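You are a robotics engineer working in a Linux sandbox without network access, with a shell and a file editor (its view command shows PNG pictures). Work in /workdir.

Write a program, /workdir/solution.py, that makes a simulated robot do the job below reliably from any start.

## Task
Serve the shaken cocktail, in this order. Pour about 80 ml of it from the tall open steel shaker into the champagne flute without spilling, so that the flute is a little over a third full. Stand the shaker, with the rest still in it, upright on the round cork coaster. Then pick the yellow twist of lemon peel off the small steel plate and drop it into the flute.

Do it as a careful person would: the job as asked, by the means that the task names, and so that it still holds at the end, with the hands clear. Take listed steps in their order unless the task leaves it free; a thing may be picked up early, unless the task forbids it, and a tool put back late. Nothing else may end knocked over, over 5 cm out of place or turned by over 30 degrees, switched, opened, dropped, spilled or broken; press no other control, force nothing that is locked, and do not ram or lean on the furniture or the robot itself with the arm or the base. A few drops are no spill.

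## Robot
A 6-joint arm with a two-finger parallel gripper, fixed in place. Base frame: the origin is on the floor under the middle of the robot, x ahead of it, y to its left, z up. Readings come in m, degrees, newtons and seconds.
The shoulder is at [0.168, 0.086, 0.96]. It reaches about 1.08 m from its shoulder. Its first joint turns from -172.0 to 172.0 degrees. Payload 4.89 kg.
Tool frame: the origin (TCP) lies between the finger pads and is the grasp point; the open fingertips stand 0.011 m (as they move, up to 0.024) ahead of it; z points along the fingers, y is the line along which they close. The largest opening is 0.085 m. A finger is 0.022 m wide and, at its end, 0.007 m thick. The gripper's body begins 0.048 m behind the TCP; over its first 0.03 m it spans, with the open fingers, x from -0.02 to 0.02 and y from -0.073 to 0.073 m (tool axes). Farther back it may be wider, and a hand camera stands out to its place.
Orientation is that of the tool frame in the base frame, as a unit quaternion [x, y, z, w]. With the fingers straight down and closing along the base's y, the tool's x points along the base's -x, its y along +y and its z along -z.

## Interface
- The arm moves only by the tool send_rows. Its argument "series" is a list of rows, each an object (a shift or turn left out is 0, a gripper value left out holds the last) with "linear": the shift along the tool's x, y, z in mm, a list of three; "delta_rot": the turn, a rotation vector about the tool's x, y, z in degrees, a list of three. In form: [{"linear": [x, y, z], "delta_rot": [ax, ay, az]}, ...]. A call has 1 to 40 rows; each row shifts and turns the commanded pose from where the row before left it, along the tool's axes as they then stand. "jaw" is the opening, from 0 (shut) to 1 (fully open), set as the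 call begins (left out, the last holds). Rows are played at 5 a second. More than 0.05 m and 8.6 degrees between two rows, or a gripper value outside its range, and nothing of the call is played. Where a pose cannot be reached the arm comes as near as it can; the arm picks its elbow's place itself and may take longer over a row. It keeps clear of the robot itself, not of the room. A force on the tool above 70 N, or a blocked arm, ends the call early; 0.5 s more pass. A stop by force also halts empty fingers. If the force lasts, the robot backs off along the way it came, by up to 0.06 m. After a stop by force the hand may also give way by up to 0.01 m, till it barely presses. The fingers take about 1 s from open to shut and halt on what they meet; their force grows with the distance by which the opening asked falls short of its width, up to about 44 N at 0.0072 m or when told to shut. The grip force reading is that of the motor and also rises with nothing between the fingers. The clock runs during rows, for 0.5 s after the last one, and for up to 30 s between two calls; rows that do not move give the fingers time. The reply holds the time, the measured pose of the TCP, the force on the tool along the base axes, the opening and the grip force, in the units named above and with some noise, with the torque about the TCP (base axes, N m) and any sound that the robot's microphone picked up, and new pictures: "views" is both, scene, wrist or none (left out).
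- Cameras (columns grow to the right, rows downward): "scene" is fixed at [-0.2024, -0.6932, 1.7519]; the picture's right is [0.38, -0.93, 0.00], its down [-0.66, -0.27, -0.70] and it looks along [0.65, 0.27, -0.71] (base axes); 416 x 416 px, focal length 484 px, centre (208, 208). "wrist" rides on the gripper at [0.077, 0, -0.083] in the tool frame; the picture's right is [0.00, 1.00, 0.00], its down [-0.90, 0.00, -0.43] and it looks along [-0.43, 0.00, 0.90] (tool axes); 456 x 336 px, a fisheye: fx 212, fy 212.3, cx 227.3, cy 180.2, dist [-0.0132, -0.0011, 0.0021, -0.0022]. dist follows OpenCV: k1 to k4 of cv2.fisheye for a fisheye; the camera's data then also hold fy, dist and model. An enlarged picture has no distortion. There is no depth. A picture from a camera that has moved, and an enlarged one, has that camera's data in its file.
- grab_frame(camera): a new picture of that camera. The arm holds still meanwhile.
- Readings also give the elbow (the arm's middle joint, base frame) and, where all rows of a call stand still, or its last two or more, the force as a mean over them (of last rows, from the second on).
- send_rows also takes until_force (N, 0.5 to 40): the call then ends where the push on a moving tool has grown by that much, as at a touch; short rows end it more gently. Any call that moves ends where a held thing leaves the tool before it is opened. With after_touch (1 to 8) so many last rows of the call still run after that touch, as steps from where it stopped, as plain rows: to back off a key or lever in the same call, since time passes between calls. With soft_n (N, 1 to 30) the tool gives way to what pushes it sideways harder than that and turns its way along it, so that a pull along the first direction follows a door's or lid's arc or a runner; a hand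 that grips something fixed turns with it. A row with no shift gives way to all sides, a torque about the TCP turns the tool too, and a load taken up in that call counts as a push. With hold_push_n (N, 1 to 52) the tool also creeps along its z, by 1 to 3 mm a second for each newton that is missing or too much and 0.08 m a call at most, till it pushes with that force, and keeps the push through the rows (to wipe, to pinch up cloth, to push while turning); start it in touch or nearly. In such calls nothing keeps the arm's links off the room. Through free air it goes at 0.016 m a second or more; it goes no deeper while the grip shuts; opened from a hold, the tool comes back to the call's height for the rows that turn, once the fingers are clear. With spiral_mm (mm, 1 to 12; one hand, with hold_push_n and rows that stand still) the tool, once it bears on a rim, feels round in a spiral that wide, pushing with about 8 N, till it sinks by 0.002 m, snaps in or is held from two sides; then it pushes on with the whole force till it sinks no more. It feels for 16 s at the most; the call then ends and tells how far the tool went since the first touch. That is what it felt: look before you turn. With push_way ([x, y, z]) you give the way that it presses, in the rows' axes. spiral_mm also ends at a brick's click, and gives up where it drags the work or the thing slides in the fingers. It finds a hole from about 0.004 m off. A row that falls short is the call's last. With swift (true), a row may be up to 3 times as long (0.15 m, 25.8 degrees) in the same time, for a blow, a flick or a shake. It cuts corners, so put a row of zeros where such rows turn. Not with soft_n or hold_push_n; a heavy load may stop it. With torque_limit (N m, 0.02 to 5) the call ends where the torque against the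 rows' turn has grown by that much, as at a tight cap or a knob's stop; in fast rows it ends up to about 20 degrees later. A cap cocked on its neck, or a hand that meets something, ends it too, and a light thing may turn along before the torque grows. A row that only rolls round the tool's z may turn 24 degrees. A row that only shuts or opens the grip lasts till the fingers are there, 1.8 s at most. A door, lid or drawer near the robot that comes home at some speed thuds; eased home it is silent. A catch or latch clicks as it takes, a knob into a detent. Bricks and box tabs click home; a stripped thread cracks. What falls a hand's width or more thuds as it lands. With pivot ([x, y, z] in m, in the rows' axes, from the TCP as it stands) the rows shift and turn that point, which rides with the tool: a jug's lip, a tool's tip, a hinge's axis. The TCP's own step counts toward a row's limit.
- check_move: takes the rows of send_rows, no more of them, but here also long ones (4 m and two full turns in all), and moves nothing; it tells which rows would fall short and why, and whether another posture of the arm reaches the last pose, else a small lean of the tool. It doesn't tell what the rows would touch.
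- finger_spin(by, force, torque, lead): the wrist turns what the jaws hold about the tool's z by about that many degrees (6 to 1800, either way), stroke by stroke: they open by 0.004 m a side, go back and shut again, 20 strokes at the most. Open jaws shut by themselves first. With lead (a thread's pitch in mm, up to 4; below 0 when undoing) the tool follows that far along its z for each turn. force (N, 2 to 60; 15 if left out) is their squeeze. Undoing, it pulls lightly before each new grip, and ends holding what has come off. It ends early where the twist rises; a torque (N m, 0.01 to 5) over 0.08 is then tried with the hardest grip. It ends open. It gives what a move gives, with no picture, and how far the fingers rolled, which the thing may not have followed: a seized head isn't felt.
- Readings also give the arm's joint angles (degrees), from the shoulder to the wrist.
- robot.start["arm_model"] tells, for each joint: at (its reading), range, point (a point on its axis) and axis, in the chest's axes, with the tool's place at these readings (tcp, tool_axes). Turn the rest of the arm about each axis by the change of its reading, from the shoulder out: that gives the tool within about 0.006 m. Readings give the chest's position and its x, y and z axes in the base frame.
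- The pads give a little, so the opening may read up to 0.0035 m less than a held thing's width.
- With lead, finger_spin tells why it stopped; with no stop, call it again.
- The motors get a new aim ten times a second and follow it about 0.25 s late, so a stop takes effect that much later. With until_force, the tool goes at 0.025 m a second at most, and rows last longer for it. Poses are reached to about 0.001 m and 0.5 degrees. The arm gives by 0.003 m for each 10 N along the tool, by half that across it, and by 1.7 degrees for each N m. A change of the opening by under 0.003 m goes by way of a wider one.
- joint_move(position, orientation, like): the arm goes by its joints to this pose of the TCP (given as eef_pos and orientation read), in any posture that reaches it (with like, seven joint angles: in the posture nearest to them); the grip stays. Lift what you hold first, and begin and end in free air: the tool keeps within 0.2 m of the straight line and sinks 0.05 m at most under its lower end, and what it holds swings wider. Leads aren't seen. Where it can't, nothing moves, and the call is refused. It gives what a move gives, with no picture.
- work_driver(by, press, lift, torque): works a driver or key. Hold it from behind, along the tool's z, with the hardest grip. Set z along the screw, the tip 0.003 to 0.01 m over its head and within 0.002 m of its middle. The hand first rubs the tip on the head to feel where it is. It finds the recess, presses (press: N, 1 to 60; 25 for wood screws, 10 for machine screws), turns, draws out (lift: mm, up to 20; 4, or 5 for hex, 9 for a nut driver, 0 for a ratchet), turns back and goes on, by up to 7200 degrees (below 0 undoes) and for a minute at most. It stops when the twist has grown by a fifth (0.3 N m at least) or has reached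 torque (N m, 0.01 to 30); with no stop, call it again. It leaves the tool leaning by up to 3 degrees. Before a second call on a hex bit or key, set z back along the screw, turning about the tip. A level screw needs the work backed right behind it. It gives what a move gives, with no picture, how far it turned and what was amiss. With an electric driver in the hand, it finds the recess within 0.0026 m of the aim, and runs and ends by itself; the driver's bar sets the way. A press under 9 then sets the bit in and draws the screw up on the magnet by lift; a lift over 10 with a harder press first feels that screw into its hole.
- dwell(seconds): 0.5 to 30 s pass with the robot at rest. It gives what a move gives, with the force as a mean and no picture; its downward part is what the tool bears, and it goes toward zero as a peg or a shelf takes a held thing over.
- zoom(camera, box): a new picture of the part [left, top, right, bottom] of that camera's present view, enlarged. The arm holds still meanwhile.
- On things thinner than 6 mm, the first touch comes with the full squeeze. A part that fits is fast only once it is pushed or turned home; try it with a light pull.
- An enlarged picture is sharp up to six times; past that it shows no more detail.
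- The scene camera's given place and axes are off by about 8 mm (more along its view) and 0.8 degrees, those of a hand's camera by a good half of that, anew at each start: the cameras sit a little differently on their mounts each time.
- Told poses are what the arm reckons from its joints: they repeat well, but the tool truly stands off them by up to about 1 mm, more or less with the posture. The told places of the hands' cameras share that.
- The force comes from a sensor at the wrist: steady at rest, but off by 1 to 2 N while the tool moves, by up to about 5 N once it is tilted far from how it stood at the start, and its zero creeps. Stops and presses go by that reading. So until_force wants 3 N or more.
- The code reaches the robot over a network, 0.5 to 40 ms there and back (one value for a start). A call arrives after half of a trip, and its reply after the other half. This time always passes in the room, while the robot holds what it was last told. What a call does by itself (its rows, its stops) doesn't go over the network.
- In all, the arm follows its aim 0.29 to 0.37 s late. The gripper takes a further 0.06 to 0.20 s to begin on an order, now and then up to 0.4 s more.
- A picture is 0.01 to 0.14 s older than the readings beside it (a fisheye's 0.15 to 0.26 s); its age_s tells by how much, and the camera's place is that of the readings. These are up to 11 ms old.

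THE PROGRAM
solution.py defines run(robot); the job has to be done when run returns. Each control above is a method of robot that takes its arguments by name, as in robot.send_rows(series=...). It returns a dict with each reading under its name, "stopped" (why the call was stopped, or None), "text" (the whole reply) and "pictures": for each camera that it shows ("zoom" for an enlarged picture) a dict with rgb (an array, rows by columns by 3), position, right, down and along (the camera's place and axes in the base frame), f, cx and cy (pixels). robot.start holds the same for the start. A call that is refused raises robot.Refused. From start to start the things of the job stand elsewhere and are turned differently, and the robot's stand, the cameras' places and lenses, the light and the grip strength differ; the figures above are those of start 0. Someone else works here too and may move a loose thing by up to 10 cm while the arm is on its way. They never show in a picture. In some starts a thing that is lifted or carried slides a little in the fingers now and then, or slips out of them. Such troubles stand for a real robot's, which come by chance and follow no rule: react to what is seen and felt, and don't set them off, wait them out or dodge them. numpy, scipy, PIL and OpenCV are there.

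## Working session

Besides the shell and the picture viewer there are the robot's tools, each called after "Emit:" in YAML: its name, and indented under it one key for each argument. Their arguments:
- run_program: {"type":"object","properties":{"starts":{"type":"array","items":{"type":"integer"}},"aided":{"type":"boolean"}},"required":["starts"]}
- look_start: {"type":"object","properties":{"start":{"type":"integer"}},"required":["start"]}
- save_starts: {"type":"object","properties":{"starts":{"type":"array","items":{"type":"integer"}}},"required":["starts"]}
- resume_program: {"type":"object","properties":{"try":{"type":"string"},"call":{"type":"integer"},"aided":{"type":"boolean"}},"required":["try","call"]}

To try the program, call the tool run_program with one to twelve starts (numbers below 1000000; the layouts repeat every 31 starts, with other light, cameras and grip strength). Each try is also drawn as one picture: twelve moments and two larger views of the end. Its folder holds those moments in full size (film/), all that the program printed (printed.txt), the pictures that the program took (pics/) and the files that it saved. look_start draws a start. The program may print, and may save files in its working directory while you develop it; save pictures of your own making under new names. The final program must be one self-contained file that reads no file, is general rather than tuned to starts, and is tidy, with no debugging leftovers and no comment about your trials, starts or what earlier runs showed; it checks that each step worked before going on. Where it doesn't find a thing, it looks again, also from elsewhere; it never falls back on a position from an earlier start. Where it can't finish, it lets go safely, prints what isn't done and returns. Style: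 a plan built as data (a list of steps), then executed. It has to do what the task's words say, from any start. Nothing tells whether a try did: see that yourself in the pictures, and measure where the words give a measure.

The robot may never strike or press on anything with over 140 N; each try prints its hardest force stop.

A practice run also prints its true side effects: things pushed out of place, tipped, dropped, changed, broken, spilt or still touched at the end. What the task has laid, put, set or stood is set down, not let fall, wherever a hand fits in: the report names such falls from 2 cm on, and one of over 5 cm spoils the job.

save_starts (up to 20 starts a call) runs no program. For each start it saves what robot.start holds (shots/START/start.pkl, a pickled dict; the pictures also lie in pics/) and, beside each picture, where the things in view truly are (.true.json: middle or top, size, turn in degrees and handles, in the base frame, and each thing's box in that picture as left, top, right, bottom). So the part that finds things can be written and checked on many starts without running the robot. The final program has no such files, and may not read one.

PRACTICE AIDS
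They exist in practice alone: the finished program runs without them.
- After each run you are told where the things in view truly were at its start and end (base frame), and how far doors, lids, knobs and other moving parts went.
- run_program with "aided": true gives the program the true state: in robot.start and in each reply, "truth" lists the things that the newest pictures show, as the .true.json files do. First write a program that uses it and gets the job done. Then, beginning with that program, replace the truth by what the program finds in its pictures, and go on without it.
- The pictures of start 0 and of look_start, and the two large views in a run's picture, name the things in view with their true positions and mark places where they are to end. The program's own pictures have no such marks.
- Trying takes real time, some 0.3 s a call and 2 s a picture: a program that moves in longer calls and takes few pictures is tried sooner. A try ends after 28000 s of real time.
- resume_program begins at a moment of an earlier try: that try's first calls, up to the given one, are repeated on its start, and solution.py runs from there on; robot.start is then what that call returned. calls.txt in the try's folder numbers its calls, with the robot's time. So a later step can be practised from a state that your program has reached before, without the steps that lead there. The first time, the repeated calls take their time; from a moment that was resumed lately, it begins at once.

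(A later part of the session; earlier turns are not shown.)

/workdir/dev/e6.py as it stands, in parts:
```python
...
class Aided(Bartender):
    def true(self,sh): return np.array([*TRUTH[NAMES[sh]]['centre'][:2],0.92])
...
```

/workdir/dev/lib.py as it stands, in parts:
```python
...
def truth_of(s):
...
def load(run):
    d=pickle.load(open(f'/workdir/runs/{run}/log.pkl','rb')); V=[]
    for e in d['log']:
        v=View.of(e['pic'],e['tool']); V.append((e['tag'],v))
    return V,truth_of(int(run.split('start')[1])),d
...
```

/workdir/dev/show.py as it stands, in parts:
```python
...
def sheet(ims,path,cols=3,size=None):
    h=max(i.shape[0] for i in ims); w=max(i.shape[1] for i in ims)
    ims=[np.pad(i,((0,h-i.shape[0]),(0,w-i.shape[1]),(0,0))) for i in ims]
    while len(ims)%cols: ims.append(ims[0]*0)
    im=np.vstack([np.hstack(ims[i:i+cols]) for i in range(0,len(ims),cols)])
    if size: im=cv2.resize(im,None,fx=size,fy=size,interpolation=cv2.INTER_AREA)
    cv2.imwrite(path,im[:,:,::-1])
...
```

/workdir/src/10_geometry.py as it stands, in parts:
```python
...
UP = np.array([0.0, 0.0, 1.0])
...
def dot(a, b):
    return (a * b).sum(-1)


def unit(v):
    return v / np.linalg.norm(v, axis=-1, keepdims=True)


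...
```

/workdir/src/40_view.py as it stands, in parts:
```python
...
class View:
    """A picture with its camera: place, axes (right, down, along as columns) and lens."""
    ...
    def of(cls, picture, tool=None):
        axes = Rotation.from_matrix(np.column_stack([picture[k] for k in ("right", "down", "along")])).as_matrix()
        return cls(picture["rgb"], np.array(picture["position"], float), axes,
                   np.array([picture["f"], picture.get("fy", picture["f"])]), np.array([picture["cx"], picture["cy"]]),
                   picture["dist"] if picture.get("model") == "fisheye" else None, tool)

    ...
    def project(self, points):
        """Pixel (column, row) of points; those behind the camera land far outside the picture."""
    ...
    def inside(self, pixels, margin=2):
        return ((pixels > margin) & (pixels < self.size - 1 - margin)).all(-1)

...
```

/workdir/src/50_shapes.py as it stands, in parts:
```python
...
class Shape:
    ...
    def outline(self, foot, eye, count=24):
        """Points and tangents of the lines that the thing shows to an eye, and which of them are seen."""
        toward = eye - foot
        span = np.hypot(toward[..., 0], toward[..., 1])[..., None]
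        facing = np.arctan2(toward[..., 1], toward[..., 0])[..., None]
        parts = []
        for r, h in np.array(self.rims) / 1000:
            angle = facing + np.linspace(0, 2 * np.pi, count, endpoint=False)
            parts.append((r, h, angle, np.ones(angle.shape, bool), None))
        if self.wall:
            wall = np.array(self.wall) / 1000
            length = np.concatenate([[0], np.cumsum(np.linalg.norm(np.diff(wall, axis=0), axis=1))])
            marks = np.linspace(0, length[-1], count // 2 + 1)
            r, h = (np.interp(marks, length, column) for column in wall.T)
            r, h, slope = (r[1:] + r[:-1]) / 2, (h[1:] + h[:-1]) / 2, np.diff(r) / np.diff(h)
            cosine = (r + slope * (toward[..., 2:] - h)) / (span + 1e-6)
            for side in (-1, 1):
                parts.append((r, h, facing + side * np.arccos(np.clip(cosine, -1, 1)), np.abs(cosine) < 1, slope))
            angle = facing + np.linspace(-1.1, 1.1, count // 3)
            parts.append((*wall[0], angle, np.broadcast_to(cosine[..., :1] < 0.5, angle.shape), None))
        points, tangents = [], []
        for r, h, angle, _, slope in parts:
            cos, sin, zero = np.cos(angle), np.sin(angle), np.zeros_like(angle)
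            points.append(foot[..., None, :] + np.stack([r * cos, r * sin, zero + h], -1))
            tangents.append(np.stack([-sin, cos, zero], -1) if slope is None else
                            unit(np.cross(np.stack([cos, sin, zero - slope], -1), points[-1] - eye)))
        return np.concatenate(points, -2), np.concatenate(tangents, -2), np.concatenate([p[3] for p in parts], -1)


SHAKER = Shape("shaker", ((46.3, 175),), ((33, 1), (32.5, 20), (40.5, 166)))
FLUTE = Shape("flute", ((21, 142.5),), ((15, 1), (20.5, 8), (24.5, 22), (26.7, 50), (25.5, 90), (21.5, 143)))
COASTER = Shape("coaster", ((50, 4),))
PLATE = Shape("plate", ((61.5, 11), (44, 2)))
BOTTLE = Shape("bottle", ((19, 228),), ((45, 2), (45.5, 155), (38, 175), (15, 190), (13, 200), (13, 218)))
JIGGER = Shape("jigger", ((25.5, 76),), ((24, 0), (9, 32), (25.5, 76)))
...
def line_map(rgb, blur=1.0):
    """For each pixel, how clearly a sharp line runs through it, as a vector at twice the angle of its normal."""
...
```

```bash
cd /workdir; for f in lib.py show.py p2.py p3.py p4.py p5.py fake.py e8.py; do echo "### $f"; cat dev/$f; done; ls runs; python3 -c "
import json;d=json.load(open('shots/0/pics/000_scene.true.json')) if __import__('os').path.exists('shots/0/pics/000_scene.true.json') else None;print(json.dumps(d)[:2500])"; ls shots/0 shots/0/pics
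```

```text
### lib.py
import glob,pickle,json,sys,time
sys.path.insert(0,'/workdir/dev')
from show import sheet
for _f in sorted(glob.glob('/workdir/src/*.py')): exec(compile(open(_f).read(),_f,'exec'))
np.set_printoptions(precision=4,suppress=True,linewidth=170)
def truth_of(s):
    T={}
    for cam in ['scene','wrist']:
        for t in json.load(open(f'/workdir/shots/{s%31}/pics/000_{cam}.true.json'))['things']: T[t['name']]=t
    P={n.split()[-1]:np.array(T[n]['centre'][:2]) for n in ['cocktail shaker','champagne flute','coaster','lemon twist']}
    tw=T['lemon twist']; Rz=Rotation.from_euler('z',tw['yaw'],degrees=True).as_matrix()[:2,:2]
    for n,xy in dict(bottle=(.174,-.428),jigger=(.381,-.495),plate=(.57,-.66),lid=(-.06,-.428),tray=(-.162,-.598),pail=(.81,-.45),mixer=(.922,-.54)).items():
        P[n]=P['twist']+Rz@(np.array(xy)-[0.568,-0.659])
    return P
def load(run):
    d=pickle.load(open(f'/workdir/runs/{run}/log.pkl','rb')); V=[]
    for e in d['log']:
        v=View.of(e['pic'],e['tool']); V.append((e['tag'],v))
    return V,truth_of(int(run.split('start')[1])),d
def unwrap(v,xy,H,Rm,k=3):
    h=np.arange(H,-15,-1/k)[:,None]/1000; r=np.arange(-Rm,Rm,1/k)[None,:]/1000
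    d=np.append(np.array(xy)-v.position[:2],0); D=np.linalg.norm(d); d/=D; n=np.array([d[1],-d[0],0])
    P=np.append(xy,0.92)+h[...,None]*UP+(r*np.sqrt(1-(r/D)**2))[...,None]*n-(r*r/D)[...,None]*d
    u=v.project(P).astype(np.float32); im=cv2.remap(v.rgb,u[...,0],u[...,1],cv2.INTER_CUBIC)
    im=(255*(im/255.)**0.6).astype(np.uint8)
    for y in range(0,H,20): cv2.line(im,(0,int((H-y)*k)),(12,int((H-y)*k)),(0,255,0)); cv2.putText(im,str(y),(14,int((H-y)*k)+4),0,0.35,(0,255,0))
    for x in range(-Rm//10*10+10,Rm,10):
        for y in range(0,H,10): im[int((H-y)*k)-1:int((H-y)*k)+1,int((x+Rm)*k)]=(255,0,0)
    return im
### show.py
import pickle,sys,numpy as np,cv2
def sheet(ims,path,cols=3,size=None):
    h=max(i.shape[0] for i in ims); w=max(i.shape[1] for i in ims)
    ims=[np.pad(i,((0,h-i.shape[0]),(0,w-i.shape[1]),(0,0))) for i in ims]
    while len(ims)%cols: ims.append(ims[0]*0)
    im=np.vstack([np.hstack(ims[i:i+cols]) for i in range(0,len(ims),cols)])
    if size: im=cv2.resize(im,None,fx=size,fy=size,interpolation=cv2.INTER_AREA)
    cv2.imwrite(path,im[:,:,::-1])
if __name__=='__main__':
    L=pickle.load(open(sys.argv[1]+'/log.pkl','rb')); L=L['log'] if isinstance(L,dict) else L
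    idx=eval(sys.argv[2]) if len(sys.argv)>2 else range(len(L))
    ims=[]
    for i in idx:
        im=L[i]['pic']['rgb'].copy(); cv2.putText(im,f"{i} {L[i]['tag']}",(4,16),0,0.5,(0,255,0),1); ims.append(im)
    sheet(ims,'v/s.png',int(sys.argv[3]) if len(sys.argv)>3 else 3,float(sys.argv[4]) if len(sys.argv)>4 else None)
### p2.py
exec(open('/workdir/dev/lib.py').read())
def peaks(S,G,n=3,sep=0.03):
    out=[];S=S.copy()
    for _ in range(n):
        i=S.argmax(); out.append((G[i,:2],S[i])); S[np.linalg.norm(G[:,:2]-G[i,:2],axis=1)<sep]=-9
    return out
def grid(v,step=0.005):
    a=np.arange(-1.0,1.0,step); G=np.stack(np.meshgrid(a+0.06,a),-1).reshape(-1,2); G=np.c_[G,np.full(len(G),0.92)]
    d=np.hypot(G[:,0]-0.06,G[:,1]); G=G[(d>0.25)&(d<1.0)]
    return G[v.inside(v.project(G))|v.inside(v.project(G+0.1*UP))]
def smap(v,L,sh,G): return np.concatenate([match(v,L,sh,G[i:i+4000])[0] for i in range(0,len(G),4000)])
if __name__=='__main__':
  for s in eval(sys.argv[1]):
    st=pickle.load(open(f'/workdir/shots/{s}/start.pkl','rb')); v=View.of(st['pictures']['scene']); T=truth_of(s); L=line_map(v.rgb); G=grid(v,0.006); t=time.time()
    print(f'{s:2d}',len(G),end=' ')
    for sh in [SHAKER,FLUTE,COASTER,PLATE,BOTTLE,JIGGER]:
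        S=smap(v,L,sh,G); near=np.linalg.norm(G[:,:2]-T[sh.name],axis=1)<0.04
        a=S[near].max() if near.any() else 0; b=S[~near].max()
        print(f'{sh.name} {a:.2f}/{b:.2f}{"*" if b>a else " "}',end=' ')
    print(round(time.time()-t))
### p3.py
exec(open('/workdir/dev/lib.py').read())
def line_map2(rgb,wide=3.0,blur=0.8,grain=3.0):
    tone = np.sqrt(rgb.astype(np.float32) + 4)
    tone = cv2.GaussianBlur(tone, (0, 0), 0.7) - cv2.GaussianBlur(tone, (0, 0), 3.0)
    across, down = cv2.Sobel(tone, cv2.CV_32F, 1, 0), cv2.Sobel(tone, cv2.CV_32F, 0, 1)
    xx,yy,xy=dot(across, across),dot(down, down),dot(across, down)
    m = cv2.GaussianBlur(np.dstack([xx-yy,2*xy,xx+yy]), (0, 0), blur)
    e=cv2.GaussianBlur(m[...,2],(0,0),wide)
    return m[..., :2] / (0.5*m[...,2:]+e[...,None] + grain * np.median(m[..., 2]) + 1e-6)
def sq(n): a=np.arange(-n,n+1); return np.stack(np.meshgrid(a,a,[0]),-1).reshape(-1,3).astype(float)
def fit(v,L,sh,p,reach):
    for n,st in [(int(reach/0.002),0.002),(4,0.0005),(4,0.0001)]:
        G=p+sq(n)*st; S,sh_=match(v,L,sh,G); i=S.argmax(); p=G[i]
    return p,S[i],sh_[i]
def calib(obs,V,P0,names):
    def unpack(x): return x[:6],x[6:12],x[12],x[13:].reshape(-1,2)
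    sig=np.r_[[0.004]*3,[0.007]*3,[0.008]*3,[0.014]*3,0.01]
    def res(x):
        w,s,dz,P=unpack(x); r=[]
        C=[v.corrected(s if v.tool is None else w) for _,v in V]
        for i,sh,p in obs:
            h=sh.rims[0][1]/1000*UP; v=V[i][1]; u=v.project(p+h)
            r.append((C[i].project(np.append(P[names.index(sh.name)],0.92+dz)+h)-u)*np.linalg.norm(p+h-v.position)/v.focal)
        return np.r_[np.ravel(r)/0.0005,x[:13]/sig]
    o=optimize.least_squares(res,np.r_[np.zeros(13),np.ravel(P0)],loss='soft_l1',x_scale=0.001)
    cov=np.linalg.inv(o.jac.T@o.jac)
    return unpack(o.x),o.fun[:-13].reshape(-1,2)*0.5,np.sqrt(np.diag(cov))
if __name__=='__main__':
  for run in ['012_start1','012_start2','012_start7','012_start10','012_start14','012_start15','012_start22']:
    V,T,d=load(run); shapes=[SHAKER,COASTER,PLATE]; names=[s.name for s in shapes]
    for lm in [line_map,line_map2]:
        obs=[]
        for i,(tag,v) in enumerate(V):
            L=lm(v.rgb)
            for sh in shapes:
                p=np.append(T[sh.name],0.92)
                if match(v,L,sh,p[None])[1][0]<0.9: continue
                p,s,_=fit(v,L,sh,p,0.03 if tag=='scene' else 0.016)
                if s>0.35: obs.append((i,sh,p))
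        (w,s,dz,P),r,sd=calib(obs,V,[T[n] for n in names],names)
        print(run[4:],len(obs),'rms %.2f med %.2f'%(np.sqrt((r**2).mean()),np.median(abs(r))),'w',(w[:3]*1e3).round(1),np.degrees(w[3:]).round(2),'dz %.1f'%(dz*1e3),'err',((P-[T[n] for n in names])*1e3).round(1).ravel())
  print('sd',(sd[:3]*1e3).round(1),np.degrees(sd[3:6]).round(2),(sd[12:]*1e3).round(1))
### p4.py
__name__='x'; exec(open('/workdir/dev/p3.py').read())
for run in ['012_start2','012_start14','012_start15']:
    V,T,d=load(run); shapes=[SHAKER,COASTER,PLATE]; names=[s.name for s in shapes]
    obs=[];sc=[]
    for i,(tag,v) in enumerate(V):
        L=line_map2(v.rgb)
        for sh in shapes:
            p=np.append(T[sh.name],0.92)
            if match(v,L,sh,p[None])[1][0]<0.9: continue
            p,s,_=fit(v,L,sh,p,0.03 if tag=='scene' else 0.016)
            if s>0.35: obs.append((i,sh,p)); sc.append(s)
    (w,s,dz,P),r,sd=calib(obs,V,[T[n] for n in names],names)
    print(run,' | '.join(f'{i} {sh.name[0]} {c:.2f} {a[0]:.1f} {a[1]:.1f}' for (i,sh,p),a,c in zip(obs,r,sc)))
    print([ (e['pic'].get('age_s')) for e in d['log']], [np.round(e['pic']['right'],5).tolist() for e in d['log'][4:6]], d['log'][5]['pic']['position'],d['log'][5]['pic']['cx'],d['log'][5]['pic']['f'])
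### p5.py
exec(open('/workdir/dev/lib.py').read())
def g(im): return np.sqrt(im.astype(np.float32).mean(2)+4)
for run in ['015_start48','015_start37']:
  V,T,d=load(run)
  for a,b in [(18,19),(20,21),(41,42),(43,44),(25,24),(36,38)]:
    A,B=V[a][1],V[b][1]
    uu=np.stack(np.meshgrid(np.arange(60,400,2.),np.arange(60,400,2.)),-1); rays=np.concatenate([(uu-A.centre)/A.focal,np.ones(uu.shape[:2]+(1,))],-1)@A.axes.T+A.position
    k=A.focal[0]/B.focal[0]; ga=cv2.GaussianBlur(g(A.rgb),(0,0),1.0*k); gb=cv2.GaussianBlur(g(B.rgb),(0,0),0.8); va=sample(ga,uu); pb=B.project(rays)
    def res(x):
        vb=cv2.remap(cv2.resize(gb,None,fx=4,fy=4,interpolation=cv2.INTER_CUBIC),((pb+x[:2]+0.5)*4-0.5).astype(np.float32),None,cv2.INTER_LINEAR); return (x[2]*vb+x[3]-va).ravel()
    o=optimize.minimize(lambda x:(res(np.r_[x,1,0])-res(np.r_[x,1,0]).mean()).__pow__(2).mean(),[0.1,0.1],method='Nelder-Mead',options=dict(xatol=0.01,initial_simplex=[[0,0],[.5,0],[0,.5]]))
    print(run[4:],a,b,'zoom %.2f'%k,'shift',o.x.round(2),'if continuous',round(0.5/k-0.5,2),A.centre,B.centre)
### fake.py
"""kinematic dry run of solution.py without the simulator"""
import sys,pickle,json,numpy as np,os
ns={'__name__':'__main__'}; exec(compile(open('/workdir/solution.py').read(),'/workdir/solution.py','exec'),ns); Rot=ns['Rotation']
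class Fake:
    def __init__(s,n):
        s.start=pickle.load(open(f'/workdir/shots/{n}/start.pkl','rb')); T=[]
        for cam in ['scene','wrist']: T+=json.load(open(f'/workdir/shots/{n}/pics/000_{cam}.true.json'))['things']
        s.T={t['name']:t for t in T}; s.start['truth']=list(s.T.values()); s.p=np.array(s.start['eef_pos']); s.R=Rot.from_quat(s.start['orientation']).as_matrix(); s.t=0; s.open=0.085; s.held=None
    def rep(s,camera='wrist'):
        if s.held:
            n,c,a=s.held; s.T[n]['centre']=(s.p+s.R@c).tolist(); s.T[n]['tilt']=round(np.degrees(np.arccos(min(1,(s.R@a)[2]))),1)
        return dict(s.start,eef_pos=s.p.tolist(),orientation=Rot.from_matrix(s.R).as_quat().tolist(),clock=round(s.t,1),opening=s.open,pictures={camera:s.start['pictures'][camera]})
    def send_rows(s,series,jaw=None,until_force=None,**k):
        if jaw is not None:
            s.rep(); s.open=jaw*0.085; s.held=None
            if jaw<0.3:
                n='cocktail shaker' if jaw==0 else 'lemon twist'; s.open=0.075 if jaw==0 else 0.025
                s.held=(n,(np.array(s.T[n]['centre'])-s.p)@s.R,s.R[2].copy())
        for r in series[:12 if until_force else 99]:
            assert np.linalg.norm(r['linear'])<50 and np.linalg.norm(r['delta_rot'])<8.6,r
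            s.p=s.p+s.R@np.array(r['linear'])/1000; s.R=s.R@Rot.from_rotvec(r['delta_rot'],degrees=True).as_matrix(); s.t+=0.2
        return dict(s.rep(),stopped='touch' if until_force else None)
    def zoom(s,camera,**k): return s.rep(camera)
    def dwell(s,seconds): s.t+=seconds; return s.rep()
    grab_frame=zoom
    def check_move(s,**k): return {'text':'ok'}
os.chdir('/tmp')
for n in eval(sys.argv[1]):
    print('\nstart',n,end=' '); f=Fake(n); ns['LOG'].clear(); ns['run'](f); print('T',round(f.t))
### e8.py
def run(robot):
    b=Aided(robot); b.eye.enlarge=lambda *a:None; b.go_and_face=lambda *a:None; b.confirm=lambda s:None
    b.survey(); b.pick_up_shaker(); h=b.hand; print()
    last=[None]
    def look(tag):
        r=robot.grab_frame(camera='wrist'); _truth(r); t=TRUTH['cocktail shaker']; p=h.measured(); c=(np.array(t['centre'])-p[:3])@axes_of(p)*1e3
        if last[0] is None or np.linalg.norm(c-last[0])>1.8: print(tag,h.reading['clock'],c.round().astype(int),round(p[4]),t['tilt'],h.reading['opening'],h.reading['grip_force'],end=' | '); last[0]=c
    try:
        look('lift'); heading,=b.begin(b.pour_path,options(HEADINGS),FLUTE); h.wait(); look('travel'); P=b.pour_path(heading)
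        for k in range(2):
            for tag,q,kw in [('still',None,{}),('slowtilt',P[2],dict(turn_rate=6)),('fasttilt',P[2],dict(turn_rate=35)),('slow',raised(P[0],-0.0)+[0,0,0,12,0,0],dict(turn_rate=3)),('fast',P[0]+[0,0,0,12,0,0],dict(turn_rate=35))]:
                for p in (q,P[0]):
                    if tag=='still': h.wait(5)
                    else: h.move(p,**kw); h.wait(0.5)
                    look(tag)
        print('end',h.reading['clock'])
    except Setback as e: print('SETBACK',e); look('end')
002_start1
004_start0
005_start0
006_start0
007_start20
008_start20
009_start0
010_start1
010_start10
010_start14
010_start15
010_start17
010_start2
010_start22
010_start7
011_start0
012_start1
012_start10
012_start14
012_start15
012_start17
012_start2
012_start22
012_start7
013_start17
013_start7
014_start6
015_start32
015_start37
015_start38
015_start48
016_start37
016_start48
016_start62
016_start65
017_start37
017_start48
{"time_s": 0.0, "things": [{"name": "cocktail shaker", "centre": [0.233, -0.592, 1.008], "size": [0.094, 0.094, 0.176], "yaw": -106.0, "tilt": 0, "foot_top_z": [0.92, 1.096], "box": [218, 277, 277, 371]}, {"name": "champagne flute", "centre": [0.429, -0.678, 0.991], "size": [0.054, 0.054, 0.143], "yaw": -103.0, "tilt": 0, "foot_top_z": [0.92, 1.063], "box": [301, 235, 335, 295]}, {"name": "coaster", "centre": [0.531, -0.49, 0.923], "size": [0.1, 0.1, 0.006], "yaw": 66.0, "tilt": 0, "foot_top_z": [0.92, 0.926], "box": [221, 213, 264, 246]}, {"name": "lemon twist", "centre": [0.568, -0.659, 0.927], "size": [0.035, 0.026, 0.009], "yaw": 0.0, "tilt": 2, "foot_top_z": [0.922, 0.932]}]}
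shots/0:
pics
start.pkl

shots/0/pics:
000_scene.json
000_scene.png
000_scene.true.json
000_wrist.json
000_wrist.png
000_wrist.true.json
```

View /workdir/start0/pics/000_scene.png

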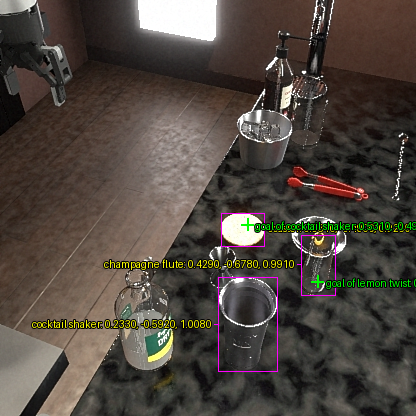

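```bash
cd /workdir && python3 dev/show.py runs/015_start37 "range(0,18)" 6 0.6 && cp v/s.png v/s1.png && python3 dev/show.py runs/015_start37 "[18,19,20,21,22,23,24,25,36,37,38,39]" 4 0.8
```

```text
(no output)
```

View /workdir/v/s1.png

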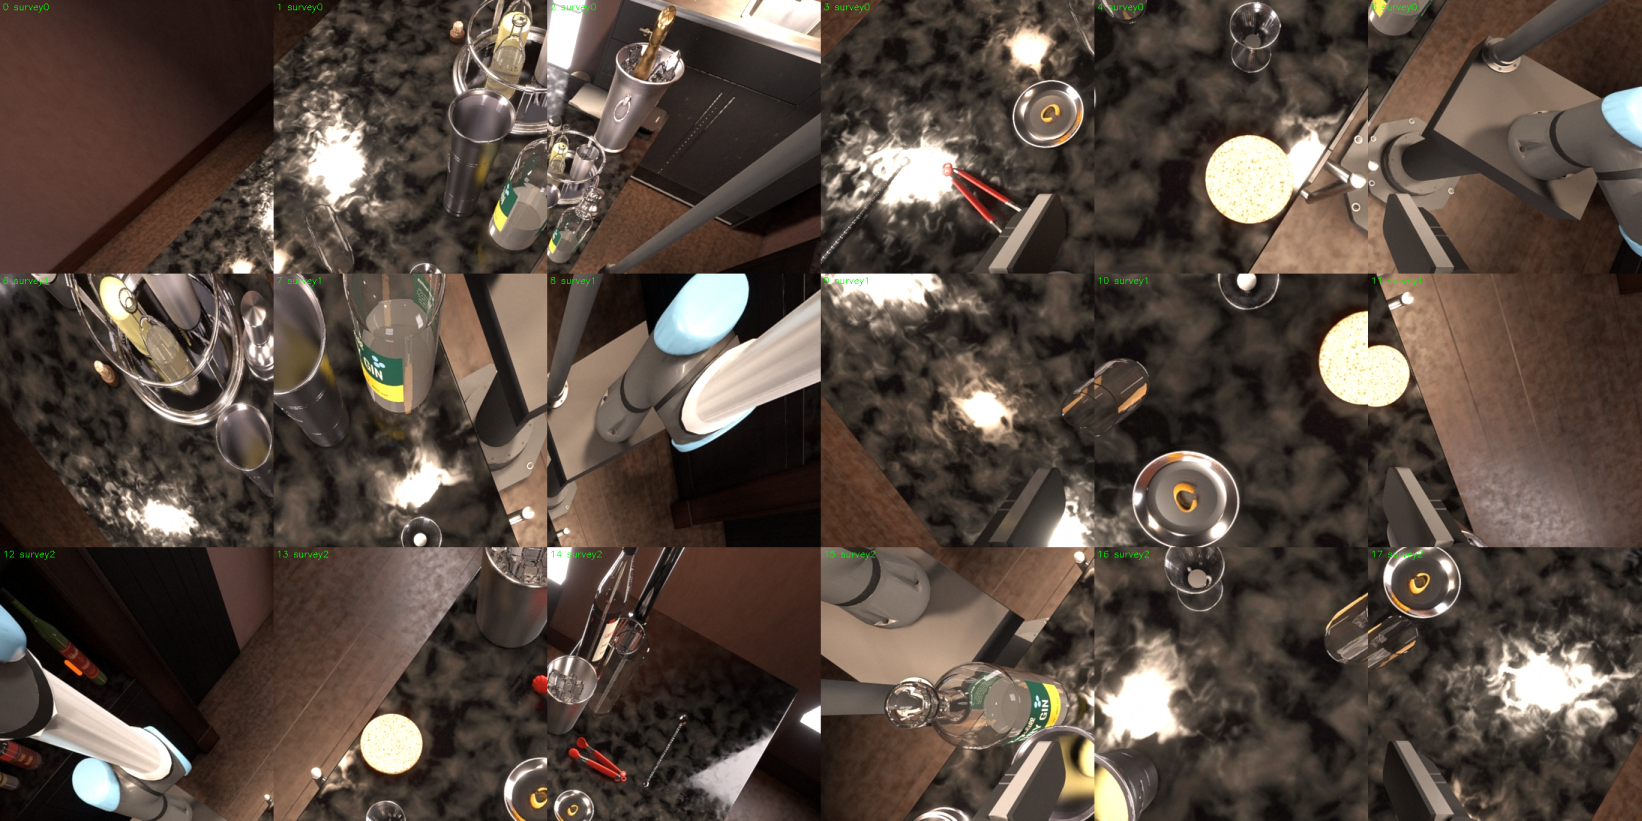

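View /workdir/v/s.png

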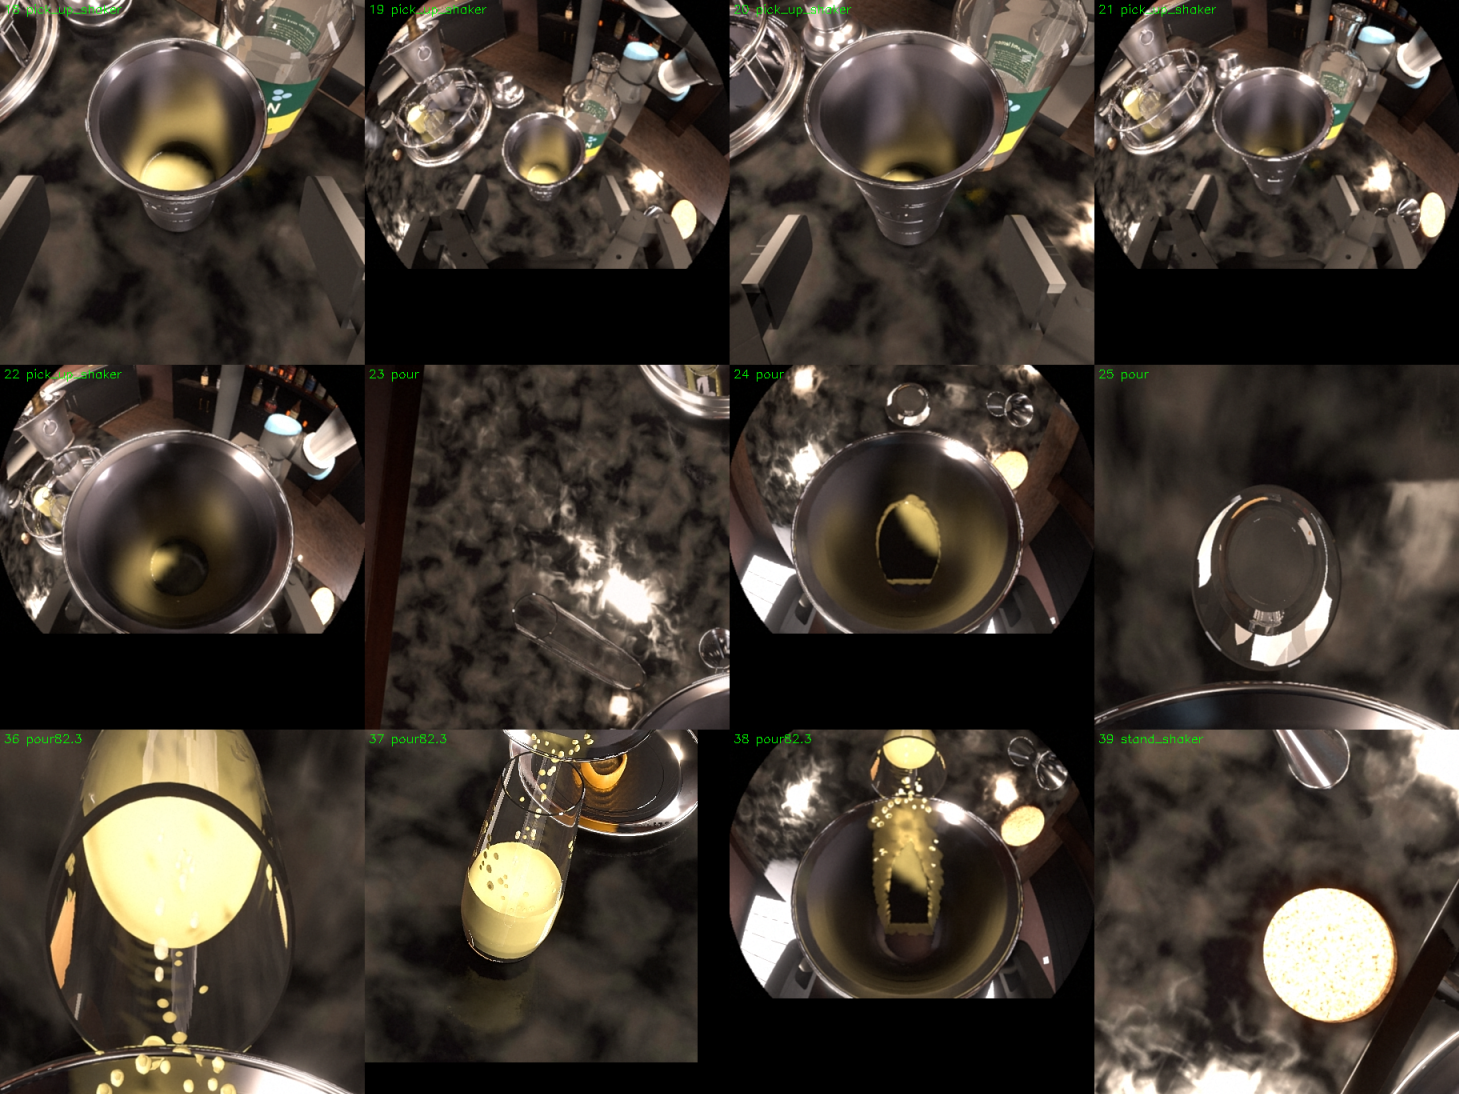

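```bash
cd /workdir && mkdir -p old && cp -r src old/src_1205 && python3 - <<'EOF'
import re
p='src/40_view.py'; s=open(p).read()
s=s.replace('''np.array([picture["f"], picture.get("fy", picture["f"])]), np.array([picture["cx"], picture["cy"]]),''','''np.array([picture["f"], picture.get("fy", picture["f"])]), np.array([picture["cx"], picture["cy"]]) - 0.5,''')
open(p,'w').write(s)
p='src/50_shapes.py'; s=open(p).read()
s=s.replace('''            angle = facing + np.linspace(0, 2 * np.pi, count, endpoint=False)''','''            angle = 0 * facing + np.linspace(0, 2 * np.pi, count, endpoint=False)''')
open(p,'w').write(s)
EOF
cat > dev/q1.py <<'EOF'
exec(open('/workdir/dev/lib.py').read())
def lm2(rgb,wide=3.0,blur=0.8,grain=3.0,s0=0.7,s1=3.0):
    tone = np.sqrt(rgb.astype(np.float32) + 4)
    tone = cv2.GaussianBlur(tone, (0, 0), s0) - cv2.GaussianBlur(tone, (0, 0), s1)
    across, down = cv2.Sobel(tone, cv2.CV_32F, 1, 0), cv2.Sobel(tone, cv2.CV_32F, 0, 1)
    xx,yy,xy=dot(across, across),dot(down, down),dot(across, down)
    m = cv2.GaussianBlur(np.dstack([xx-yy,2*xy,xx+yy]), (0, 0), blur)
    e=cv2.GaussianBlur(m[...,2],(0,0),wide)
    return m[..., :2] / (0.5*m[...,2:]+e[...,None] + grain * np.median(m[..., 2]) + 1e-6)
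def evidence(view,lines,shape,centre,reach,step,count=24):
    n=max(2,int(np.ceil(reach/0.02))); knots=np.linspace(-reach,reach,2*n+1); N=int(round(reach/step)); marks=np.linspace(-reach,reach,2*N+1)
    feet=centre+np.stack(np.meshgrid(knots,knots,[0],indexing='ij'),-1)[:,:,0]
    points,tangents,seen=shape.outline(feet,view.position,count)
    pixels=view.project(points); way=unit(view.project(points+0.001*tangents)-pixels+1e-9)
    F=np.stack([pixels[...,0],pixels[...,1],(way[...,1]**2-way[...,0]**2)*seen,-2*way[...,0]*way[...,1]*seen,seen]).astype(np.float32)
    A=np.maximum(1-np.abs(marks[:,None]-knots)/(knots[1]-knots[0]),0).astype(np.float32)
    L=np.dstack([lines,np.ones(lines.shape[:2])]).astype(np.float32); L[:2]=L[-2:]=0; L[:,:2]=L[:,-2:]=0
    S=np.zeros((len(marks),)*2,np.float32); C=S.copy()
    ins=view.inside(pixels,-30).any(-1)
    if not ins.any(): return S,C,marks
    rows=np.flatnonzero(A@ndimage.binary_dilation(ins.any(1))>0); cols=np.flatnonzero(A@ndimage.binary_dilation(ins.any(0))>0)
    r=slice(rows[0],rows[-1]+1); c=slice(cols[0],cols[-1]+1)
    for f in np.moveaxis(F,-1,0):
        u,v,a,b,w=A[r]@np.ascontiguousarray(f)@A[c].T
        g=cv2.remap(L,u,v,cv2.INTER_LINEAR); S[r,c]+=g[...,0]*a+g[...,1]*b; C[r,c]+=g[...,2]*w
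    return S/F.shape[-1],C/F.shape[-1],marks
if __name__=='__main__':
  for run in ['015_start32','015_start37','015_start38','015_start48']:
    V,T,d=load(run); V=V[:18]; ctr=np.append(np.mean([T[n] for n in ['shaker','coaster','plate','bottle','jigger']],0),0.92)
    for lm in [line_map,lm2]:
      Ls=[lm(v.rgb) for _,v in V]; t=time.time(); print(run[4:],lm.__name__[:3],end=' ')
      for sh in [SHAKER,COASTER,PLATE,BOTTLE,JIGGER,FLUTE]:
        M=[];W=[]
        for st in range(3):
            E=[evidence(V[i][1],Ls[i],sh,ctr,0.4,0.002) for i in range(6*st,6*st+6)]; marks=E[0][2]
            M.append(sum(e[0] for e in E)/np.maximum(sum(e[1] for e in E),0.7))
        near=np.hypot(marks[:,None]+ctr[0]-T[sh.name][0],marks[None]+ctr[1]-T[sh.name][1])<0.035
        tot=sum(ndimage.maximum_filter(m,9) for m in M)/3
        print(sh.name[:3],'%.2f/%.2f'%(tot[near].max(),tot[~near].max()),'('+' '.join('%d/%d'%(100*m[near].max(),100*m[~near].max()) for m in M)+')',end=' ')
      print(round(time.time()-t))
EOF
python3 dev/q1.py
```

```text
start32 lin sha 0.40/0.46 (57/49 55/48 36/41) coa 0.76/0.65 (82/67 88/65 75/73) pla 0.73/0.35 (78/39 74/37 76/37) bot 0.58/0.31 (57/39 68/36 61/34) jig 0.61/0.32 (72/52 73/38 66/43) flu 0.54/0.50 (56/47 58/76 62/51) 17
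start32 lm2 sha 0.31/0.33 (39/37 42/31 29/31) coa 0.55/0.49 (59/52 66/51 60/58) pla 0.53/0.24 (63/27 57/25 56/28) bot 0.42/0.22 (44/31 50/27 44/24) jig 0.45/0.25 (53/48 54/31 47/31) flu 0.41/0.35 (47/35 40/53 39/35) 19
start37 lin sha 0.63/0.42 (55/36 71/48 62/47) coa 0.88/0.67 (82/67 92/64 90/69) pla 0.83/0.37 (83/38 79/39 84/42) bot 0.53/0.29 (54/34 49/36 55/38) jig 0.85/0.30 (78/60 86/46 89/42) flu 0.58/0.50 (54/54 61/81 56/65) 21
start37 lm2 sha 0.53/0.31 (46/30 60/39 50/34) coa 0.84/0.47 (75/49 95/43 82/51) pla 0.68/0.27 (70/29 60/27 71/32) bot 0.40/0.22 (47/27 38/32 34/28) jig 0.70/0.24 (65/55 67/37 75/33) flu 0.41/0.32 (39/43 45/54 37/52) 21
start38 lin sha 0.67/0.33 (61/39 60/47 77/41) coa 0.93/0.65 (93/64 94/61 90/68) pla 0.82/0.35 (83/39 82/32 79/38) bot 0.56/0.28 (58/33 57/37 54/43) jig 0.76/0.33 (72/41 70/40 85/52) flu 0.56/0.38 (47/51 47/71 73/55) 19
start38 lm2 sha 0.55/0.25 (55/32 48/36 61/32) coa 0.84/0.44 (85/51 83/41 82/49) pla 0.64/0.25 (71/30 58/25 61/32) bot 0.42/0.22 (51/28 44/26 41/32) jig 0.62/0.28 (55/34 58/30 72/42) flu 0.47/0.28 (39/38 43/55 58/41) 20
start48 lin sha 0.49/0.37 (47/38 66/40 33/39) coa 0.93/0.68 (92/70 93/65 92/68) pla 0.80/0.34 (82/36 73/30 82/39) bot 0.49/0.31 (47/33 52/32 46/35) jig 0.78/0.27 (83/51 72/38 77/39) flu 0.59/0.37 (57/57 58/70 62/53) 22
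start48 lm2 sha 0.39/0.27 (38/33 53/31 24/28) coa 0.81/0.51 (73/52 76/45 92/56) pla 0.57/0.25 (58/29 50/25 61/30) bot 0.40/0.24 (43/28 45/27 30/27) jig 0.66/0.22 (74/49 61/31 61/31) flu 0.43/0.29 (45/49 44/56 38/45) 27
```

```bash
cd /workdir && cat > dev/q2.py <<'EOF'
__name__='x'; exec(open('/workdir/dev/q1.py').read())
ims=[]
for s in range(31):
    st=pickle.load(open(f'/workdir/shots/{s}/start.pkl','rb')); v=View.of(st['pictures']['scene']); T=truth_of(s); L=line_map(v.rgb); base=np.array([0.06,0,0.92]); t=time.time()
    S=[SHAKER,COASTER,PLATE,BOTTLE,JIGGER]; M=[]
    for sh in S:
        a,c,marks=evidence(v,L,sh,base,1.0,0.004); d=np.hypot(marks[:,None],marks[None]); M.append(a/np.maximum(c,0.7)*((d>0.3)&(d<0.95)))
    tot=sum(ndimage.maximum_filter(m,111) for m in M); i=np.array(np.unravel_index(ndimage.uniform_filter(tot,9).argmax(),tot.shape))
    win=(np.abs(marks[:,None]-marks[i[0]])<0.225)&(np.abs(marks[None]-marks[i[1]])<0.225)
    P=[marks[list(np.unravel_index((m*win).argmax(),m.shape))]+base[:2] for m in M]
    true=np.mean([T[n] for n in ['shaker','flute','coaster','plate','bottle']],0)
    print(s,'err',[round(1e3*np.linalg.norm(p-T[sh.name])) for p,sh in zip(P,S)],'sc',[round(100*(m*win).max()) for m in M],'centre err',round(1e3*np.linalg.norm(np.mean(P,0)-true)),'dist',np.linalg.norm(true-base[:2]).round(2),'spread',max(np.linalg.norm(T[n]-true) for n in ['shaker','flute','coaster','plate','bottle']).round(2))
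    ims.append(v.rgb)
sheet(ims,'v/s.png',8,0.55)
EOF
python3 dev/q2.py
```

```text
0 err [6, 13, 16, 8, 11] sc [60, 92, 69, 43, 43] centre err 47 dist 0.66 spread 0.26
1 err [3, 4, 3, 3, 3] sc [44, 67, 44, 52, 45] centre err 27 dist 0.58 spread 0.25
2 err [15, 20, 20, 18, 20] sc [64, 73, 80, 50, 45] centre err 9 dist 0.58 spread 0.25
3 err [8, 9, 8, 9, 8] sc [61, 90, 78, 35, 38] centre err 55 dist 0.63 spread 0.24
4 err [22, 22, 25, 18, 265] sc [51, 84, 74, 36, 30] centre err 73 dist 0.65 spread 0.26
5 err [22, 24, 22, 14, 19] sc [56, 90, 74, 45, 39] centre err 41 dist 0.57 spread 0.24
6 err [19, 250, 22, 35, 263] sc [46, 69, 74, 27, 36] centre err 82 dist 0.58 spread 0.23
7 err [17, 15, 20, 12, 233] sc [56, 92, 70, 42, 35] centre err 34 dist 0.52 spread 0.24
8 err [10, 8, 10, 13, 12] sc [59, 90, 77, 47, 42] centre err 27 dist 0.57 spread 0.24
9 err [329, 4, 4, 7, 1] sc [38, 92, 76, 34, 34] centre err 50 dist 0.55 spread 0.28
10 err [6, 374, 13, 439, 11] sc [51, 72, 78, 33, 46] centre err 18 dist 0.63 spread 0.23
11 err [8, 270, 10, 47, 245] sc [52, 70, 76, 22, 27] centre err 108 dist 0.61 spread 0.24
12 err [21, 21, 22, 22, 20] sc [58, 88, 76, 45, 45] centre err 40 dist 0.58 spread 0.25
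13 err [14, 18, 16, 21, 232] sc [56, 87, 70, 36, 39] centre err 73 dist 0.6 spread 0.25
14 err [20, 22, 250, 19, 174] sc [60, 91, 65, 44, 35] centre err 53 dist 0.68 spread 0.26
15 err [7, 7, 12, 3, 6] sc [42, 89, 74, 34, 37] centre err 32 dist 0.63 spread 0.24
16 err [367, 15, 12, 516, 12] sc [57, 84, 76, 27, 40] centre err 140 dist 0.58 spread 0.25
17 err [426, 32, 34, 448, 35] sc [55, 87, 76, 25, 29] centre err 190 dist 0.58 spread 0.25
18 err [18, 28, 22, 22, 25] sc [66, 88, 76, 47, 50] centre err 40 dist 0.65 spread 0.26
19 err [15, 18, 15, 19, 238] sc [62, 89, 76, 43, 30] centre err 84 dist 0.56 spread 0.25
20 err [25, 18, 18, 22, 229] sc [46, 91, 70, 28, 35] centre err 81 dist 0.59 spread 0.26
21 err [21, 32, 40, 20, 29] sc [58, 90, 72, 45, 39] centre err 42 dist 0.61 spread 0.26
22 err [435, 6, 9, 324, 3] sc [37, 88, 73, 34, 30] centre err 150 dist 0.64 spread 0.26
23 err [27, 135, 27, 261, 248] sc [47, 71, 77, 32, 42] centre err 106 dist 0.59 spread 0.23
24 err [4, 5, 3, 6, 238] sc [58, 81, 80, 41, 37] centre err 67 dist 0.53 spread 0.25
25 err [11, 17, 21, 8, 14] sc [59, 90, 75, 40, 42] centre err 38 dist 0.59 spread 0.25
26 err [10, 5, 8, 10, 233] sc [55, 75, 75, 39, 33] centre err 58 dist 0.55 spread 0.25
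27 err [316, 30, 30, 15, 21] sc [46, 91, 80, 52, 39] centre err 75 dist 0.52 spread 0.26
28 err [10, 253, 14, 13, 271] sc [63, 73, 77, 42, 41] centre err 114 dist 0.6 spread 0.26
29 err [9, 9, 8, 168, 226] sc [55, 90, 79, 46, 39] centre err 25 dist 0.65 spread 0.24
30 err [7, 13, 15, 7, 5] sc [57, 91, 73, 37, 39] centre err 52 dist 0.62 spread 0.26
```

View /workdir/v/s.png

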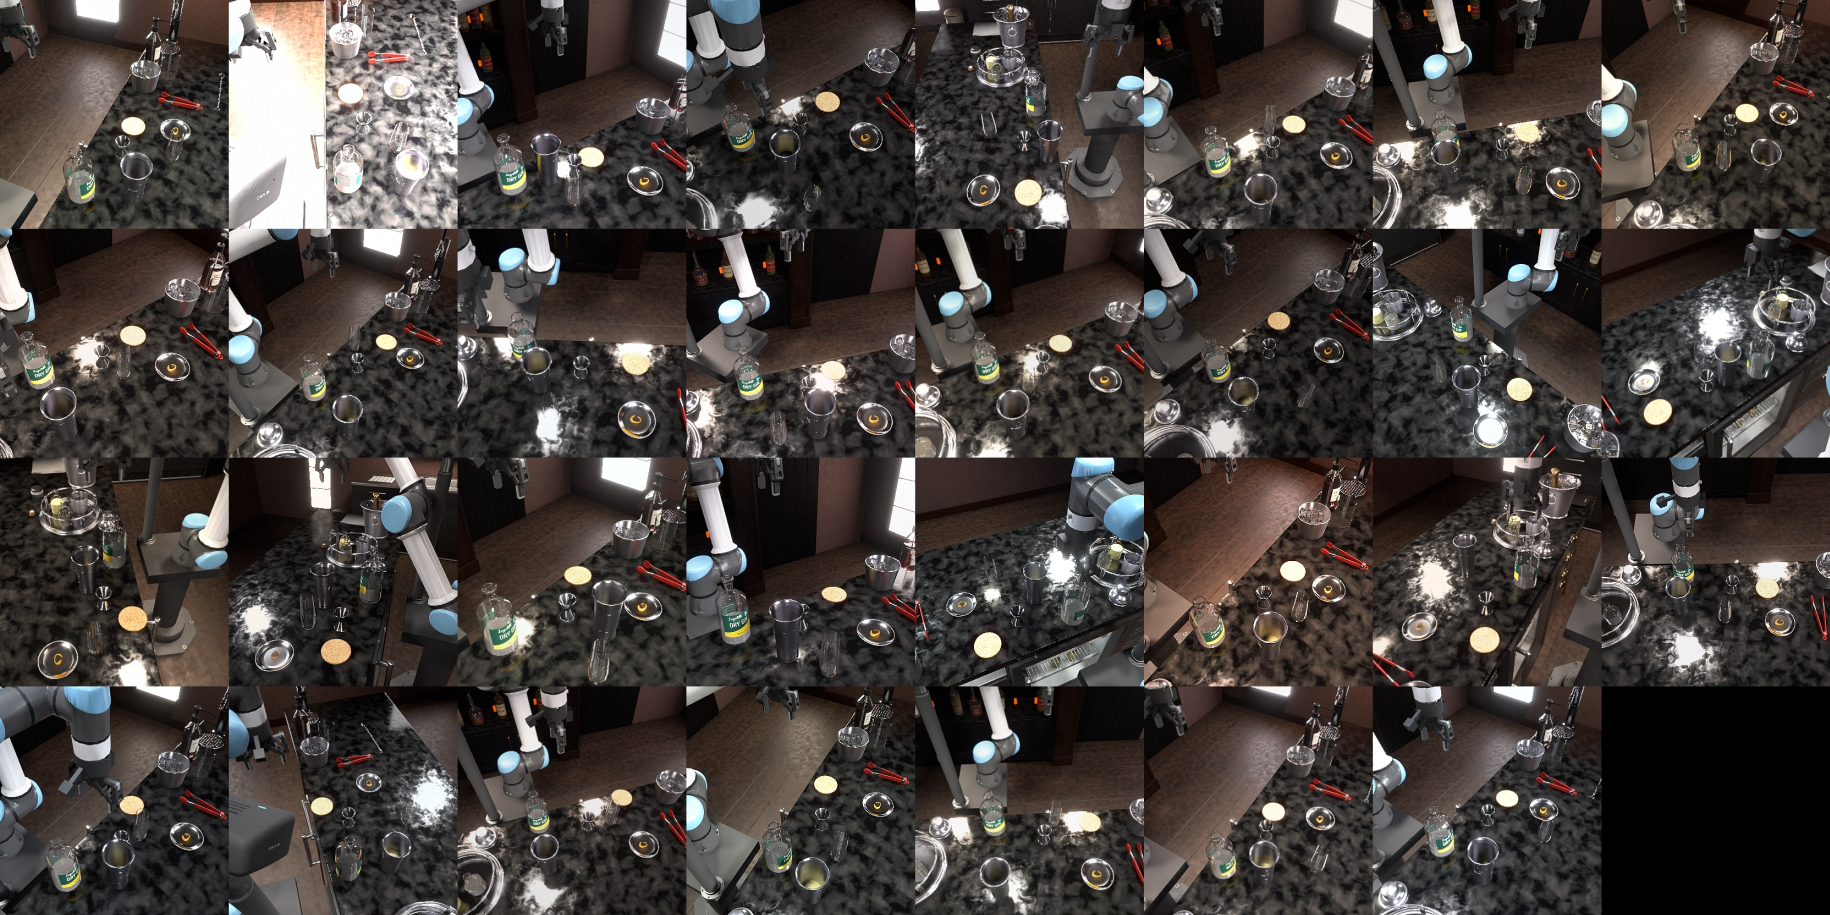

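```bash
cd /workdir && cat > dev/q3.py <<'EOF'
exec(open('/workdir/dev/lib.py').read())
ims=[]
for s in [0,7,9,20,29,30]:
    st=pickle.load(open(f'/workdir/shots/{s}/start.pkl','rb')); v=View.of(st['pictures']['scene']); T=truth_of(s)
    tw=json.load(open(f'/workdir/shots/{s}/pics/000_scene.true.json'))['things']; tw=[t for t in tw if 'twist' in t['name']][0]; Rz=Rotation.from_euler('z',tw['yaw'],degrees=True).as_matrix()[:2,:2]
    im=cv2.resize((255*(v.rgb/255.)**0.6).astype(np.uint8),None,fx=3,fy=3,interpolation=cv2.INTER_CUBIC)
    for xy,col in [((.95,-.42),(255,0,0)),((1.08,-.48),(0,255,0))]:
        p=np.append(T['twist']+Rz@(np.array(xy)-[0.568,-0.659]),0.92)
        for h in np.arange(0,0.6,0.1):
            u=(v.project(p+h*UP)+0.5)*3; cv2.circle(im,(int(u[0]),int(u[1])),3,col,-1)
    ims.append(im[:600,648:])
sheet(ims,'v/s.png',3)
EOF
python3 dev/q3.py
```

```text
(no output)
```

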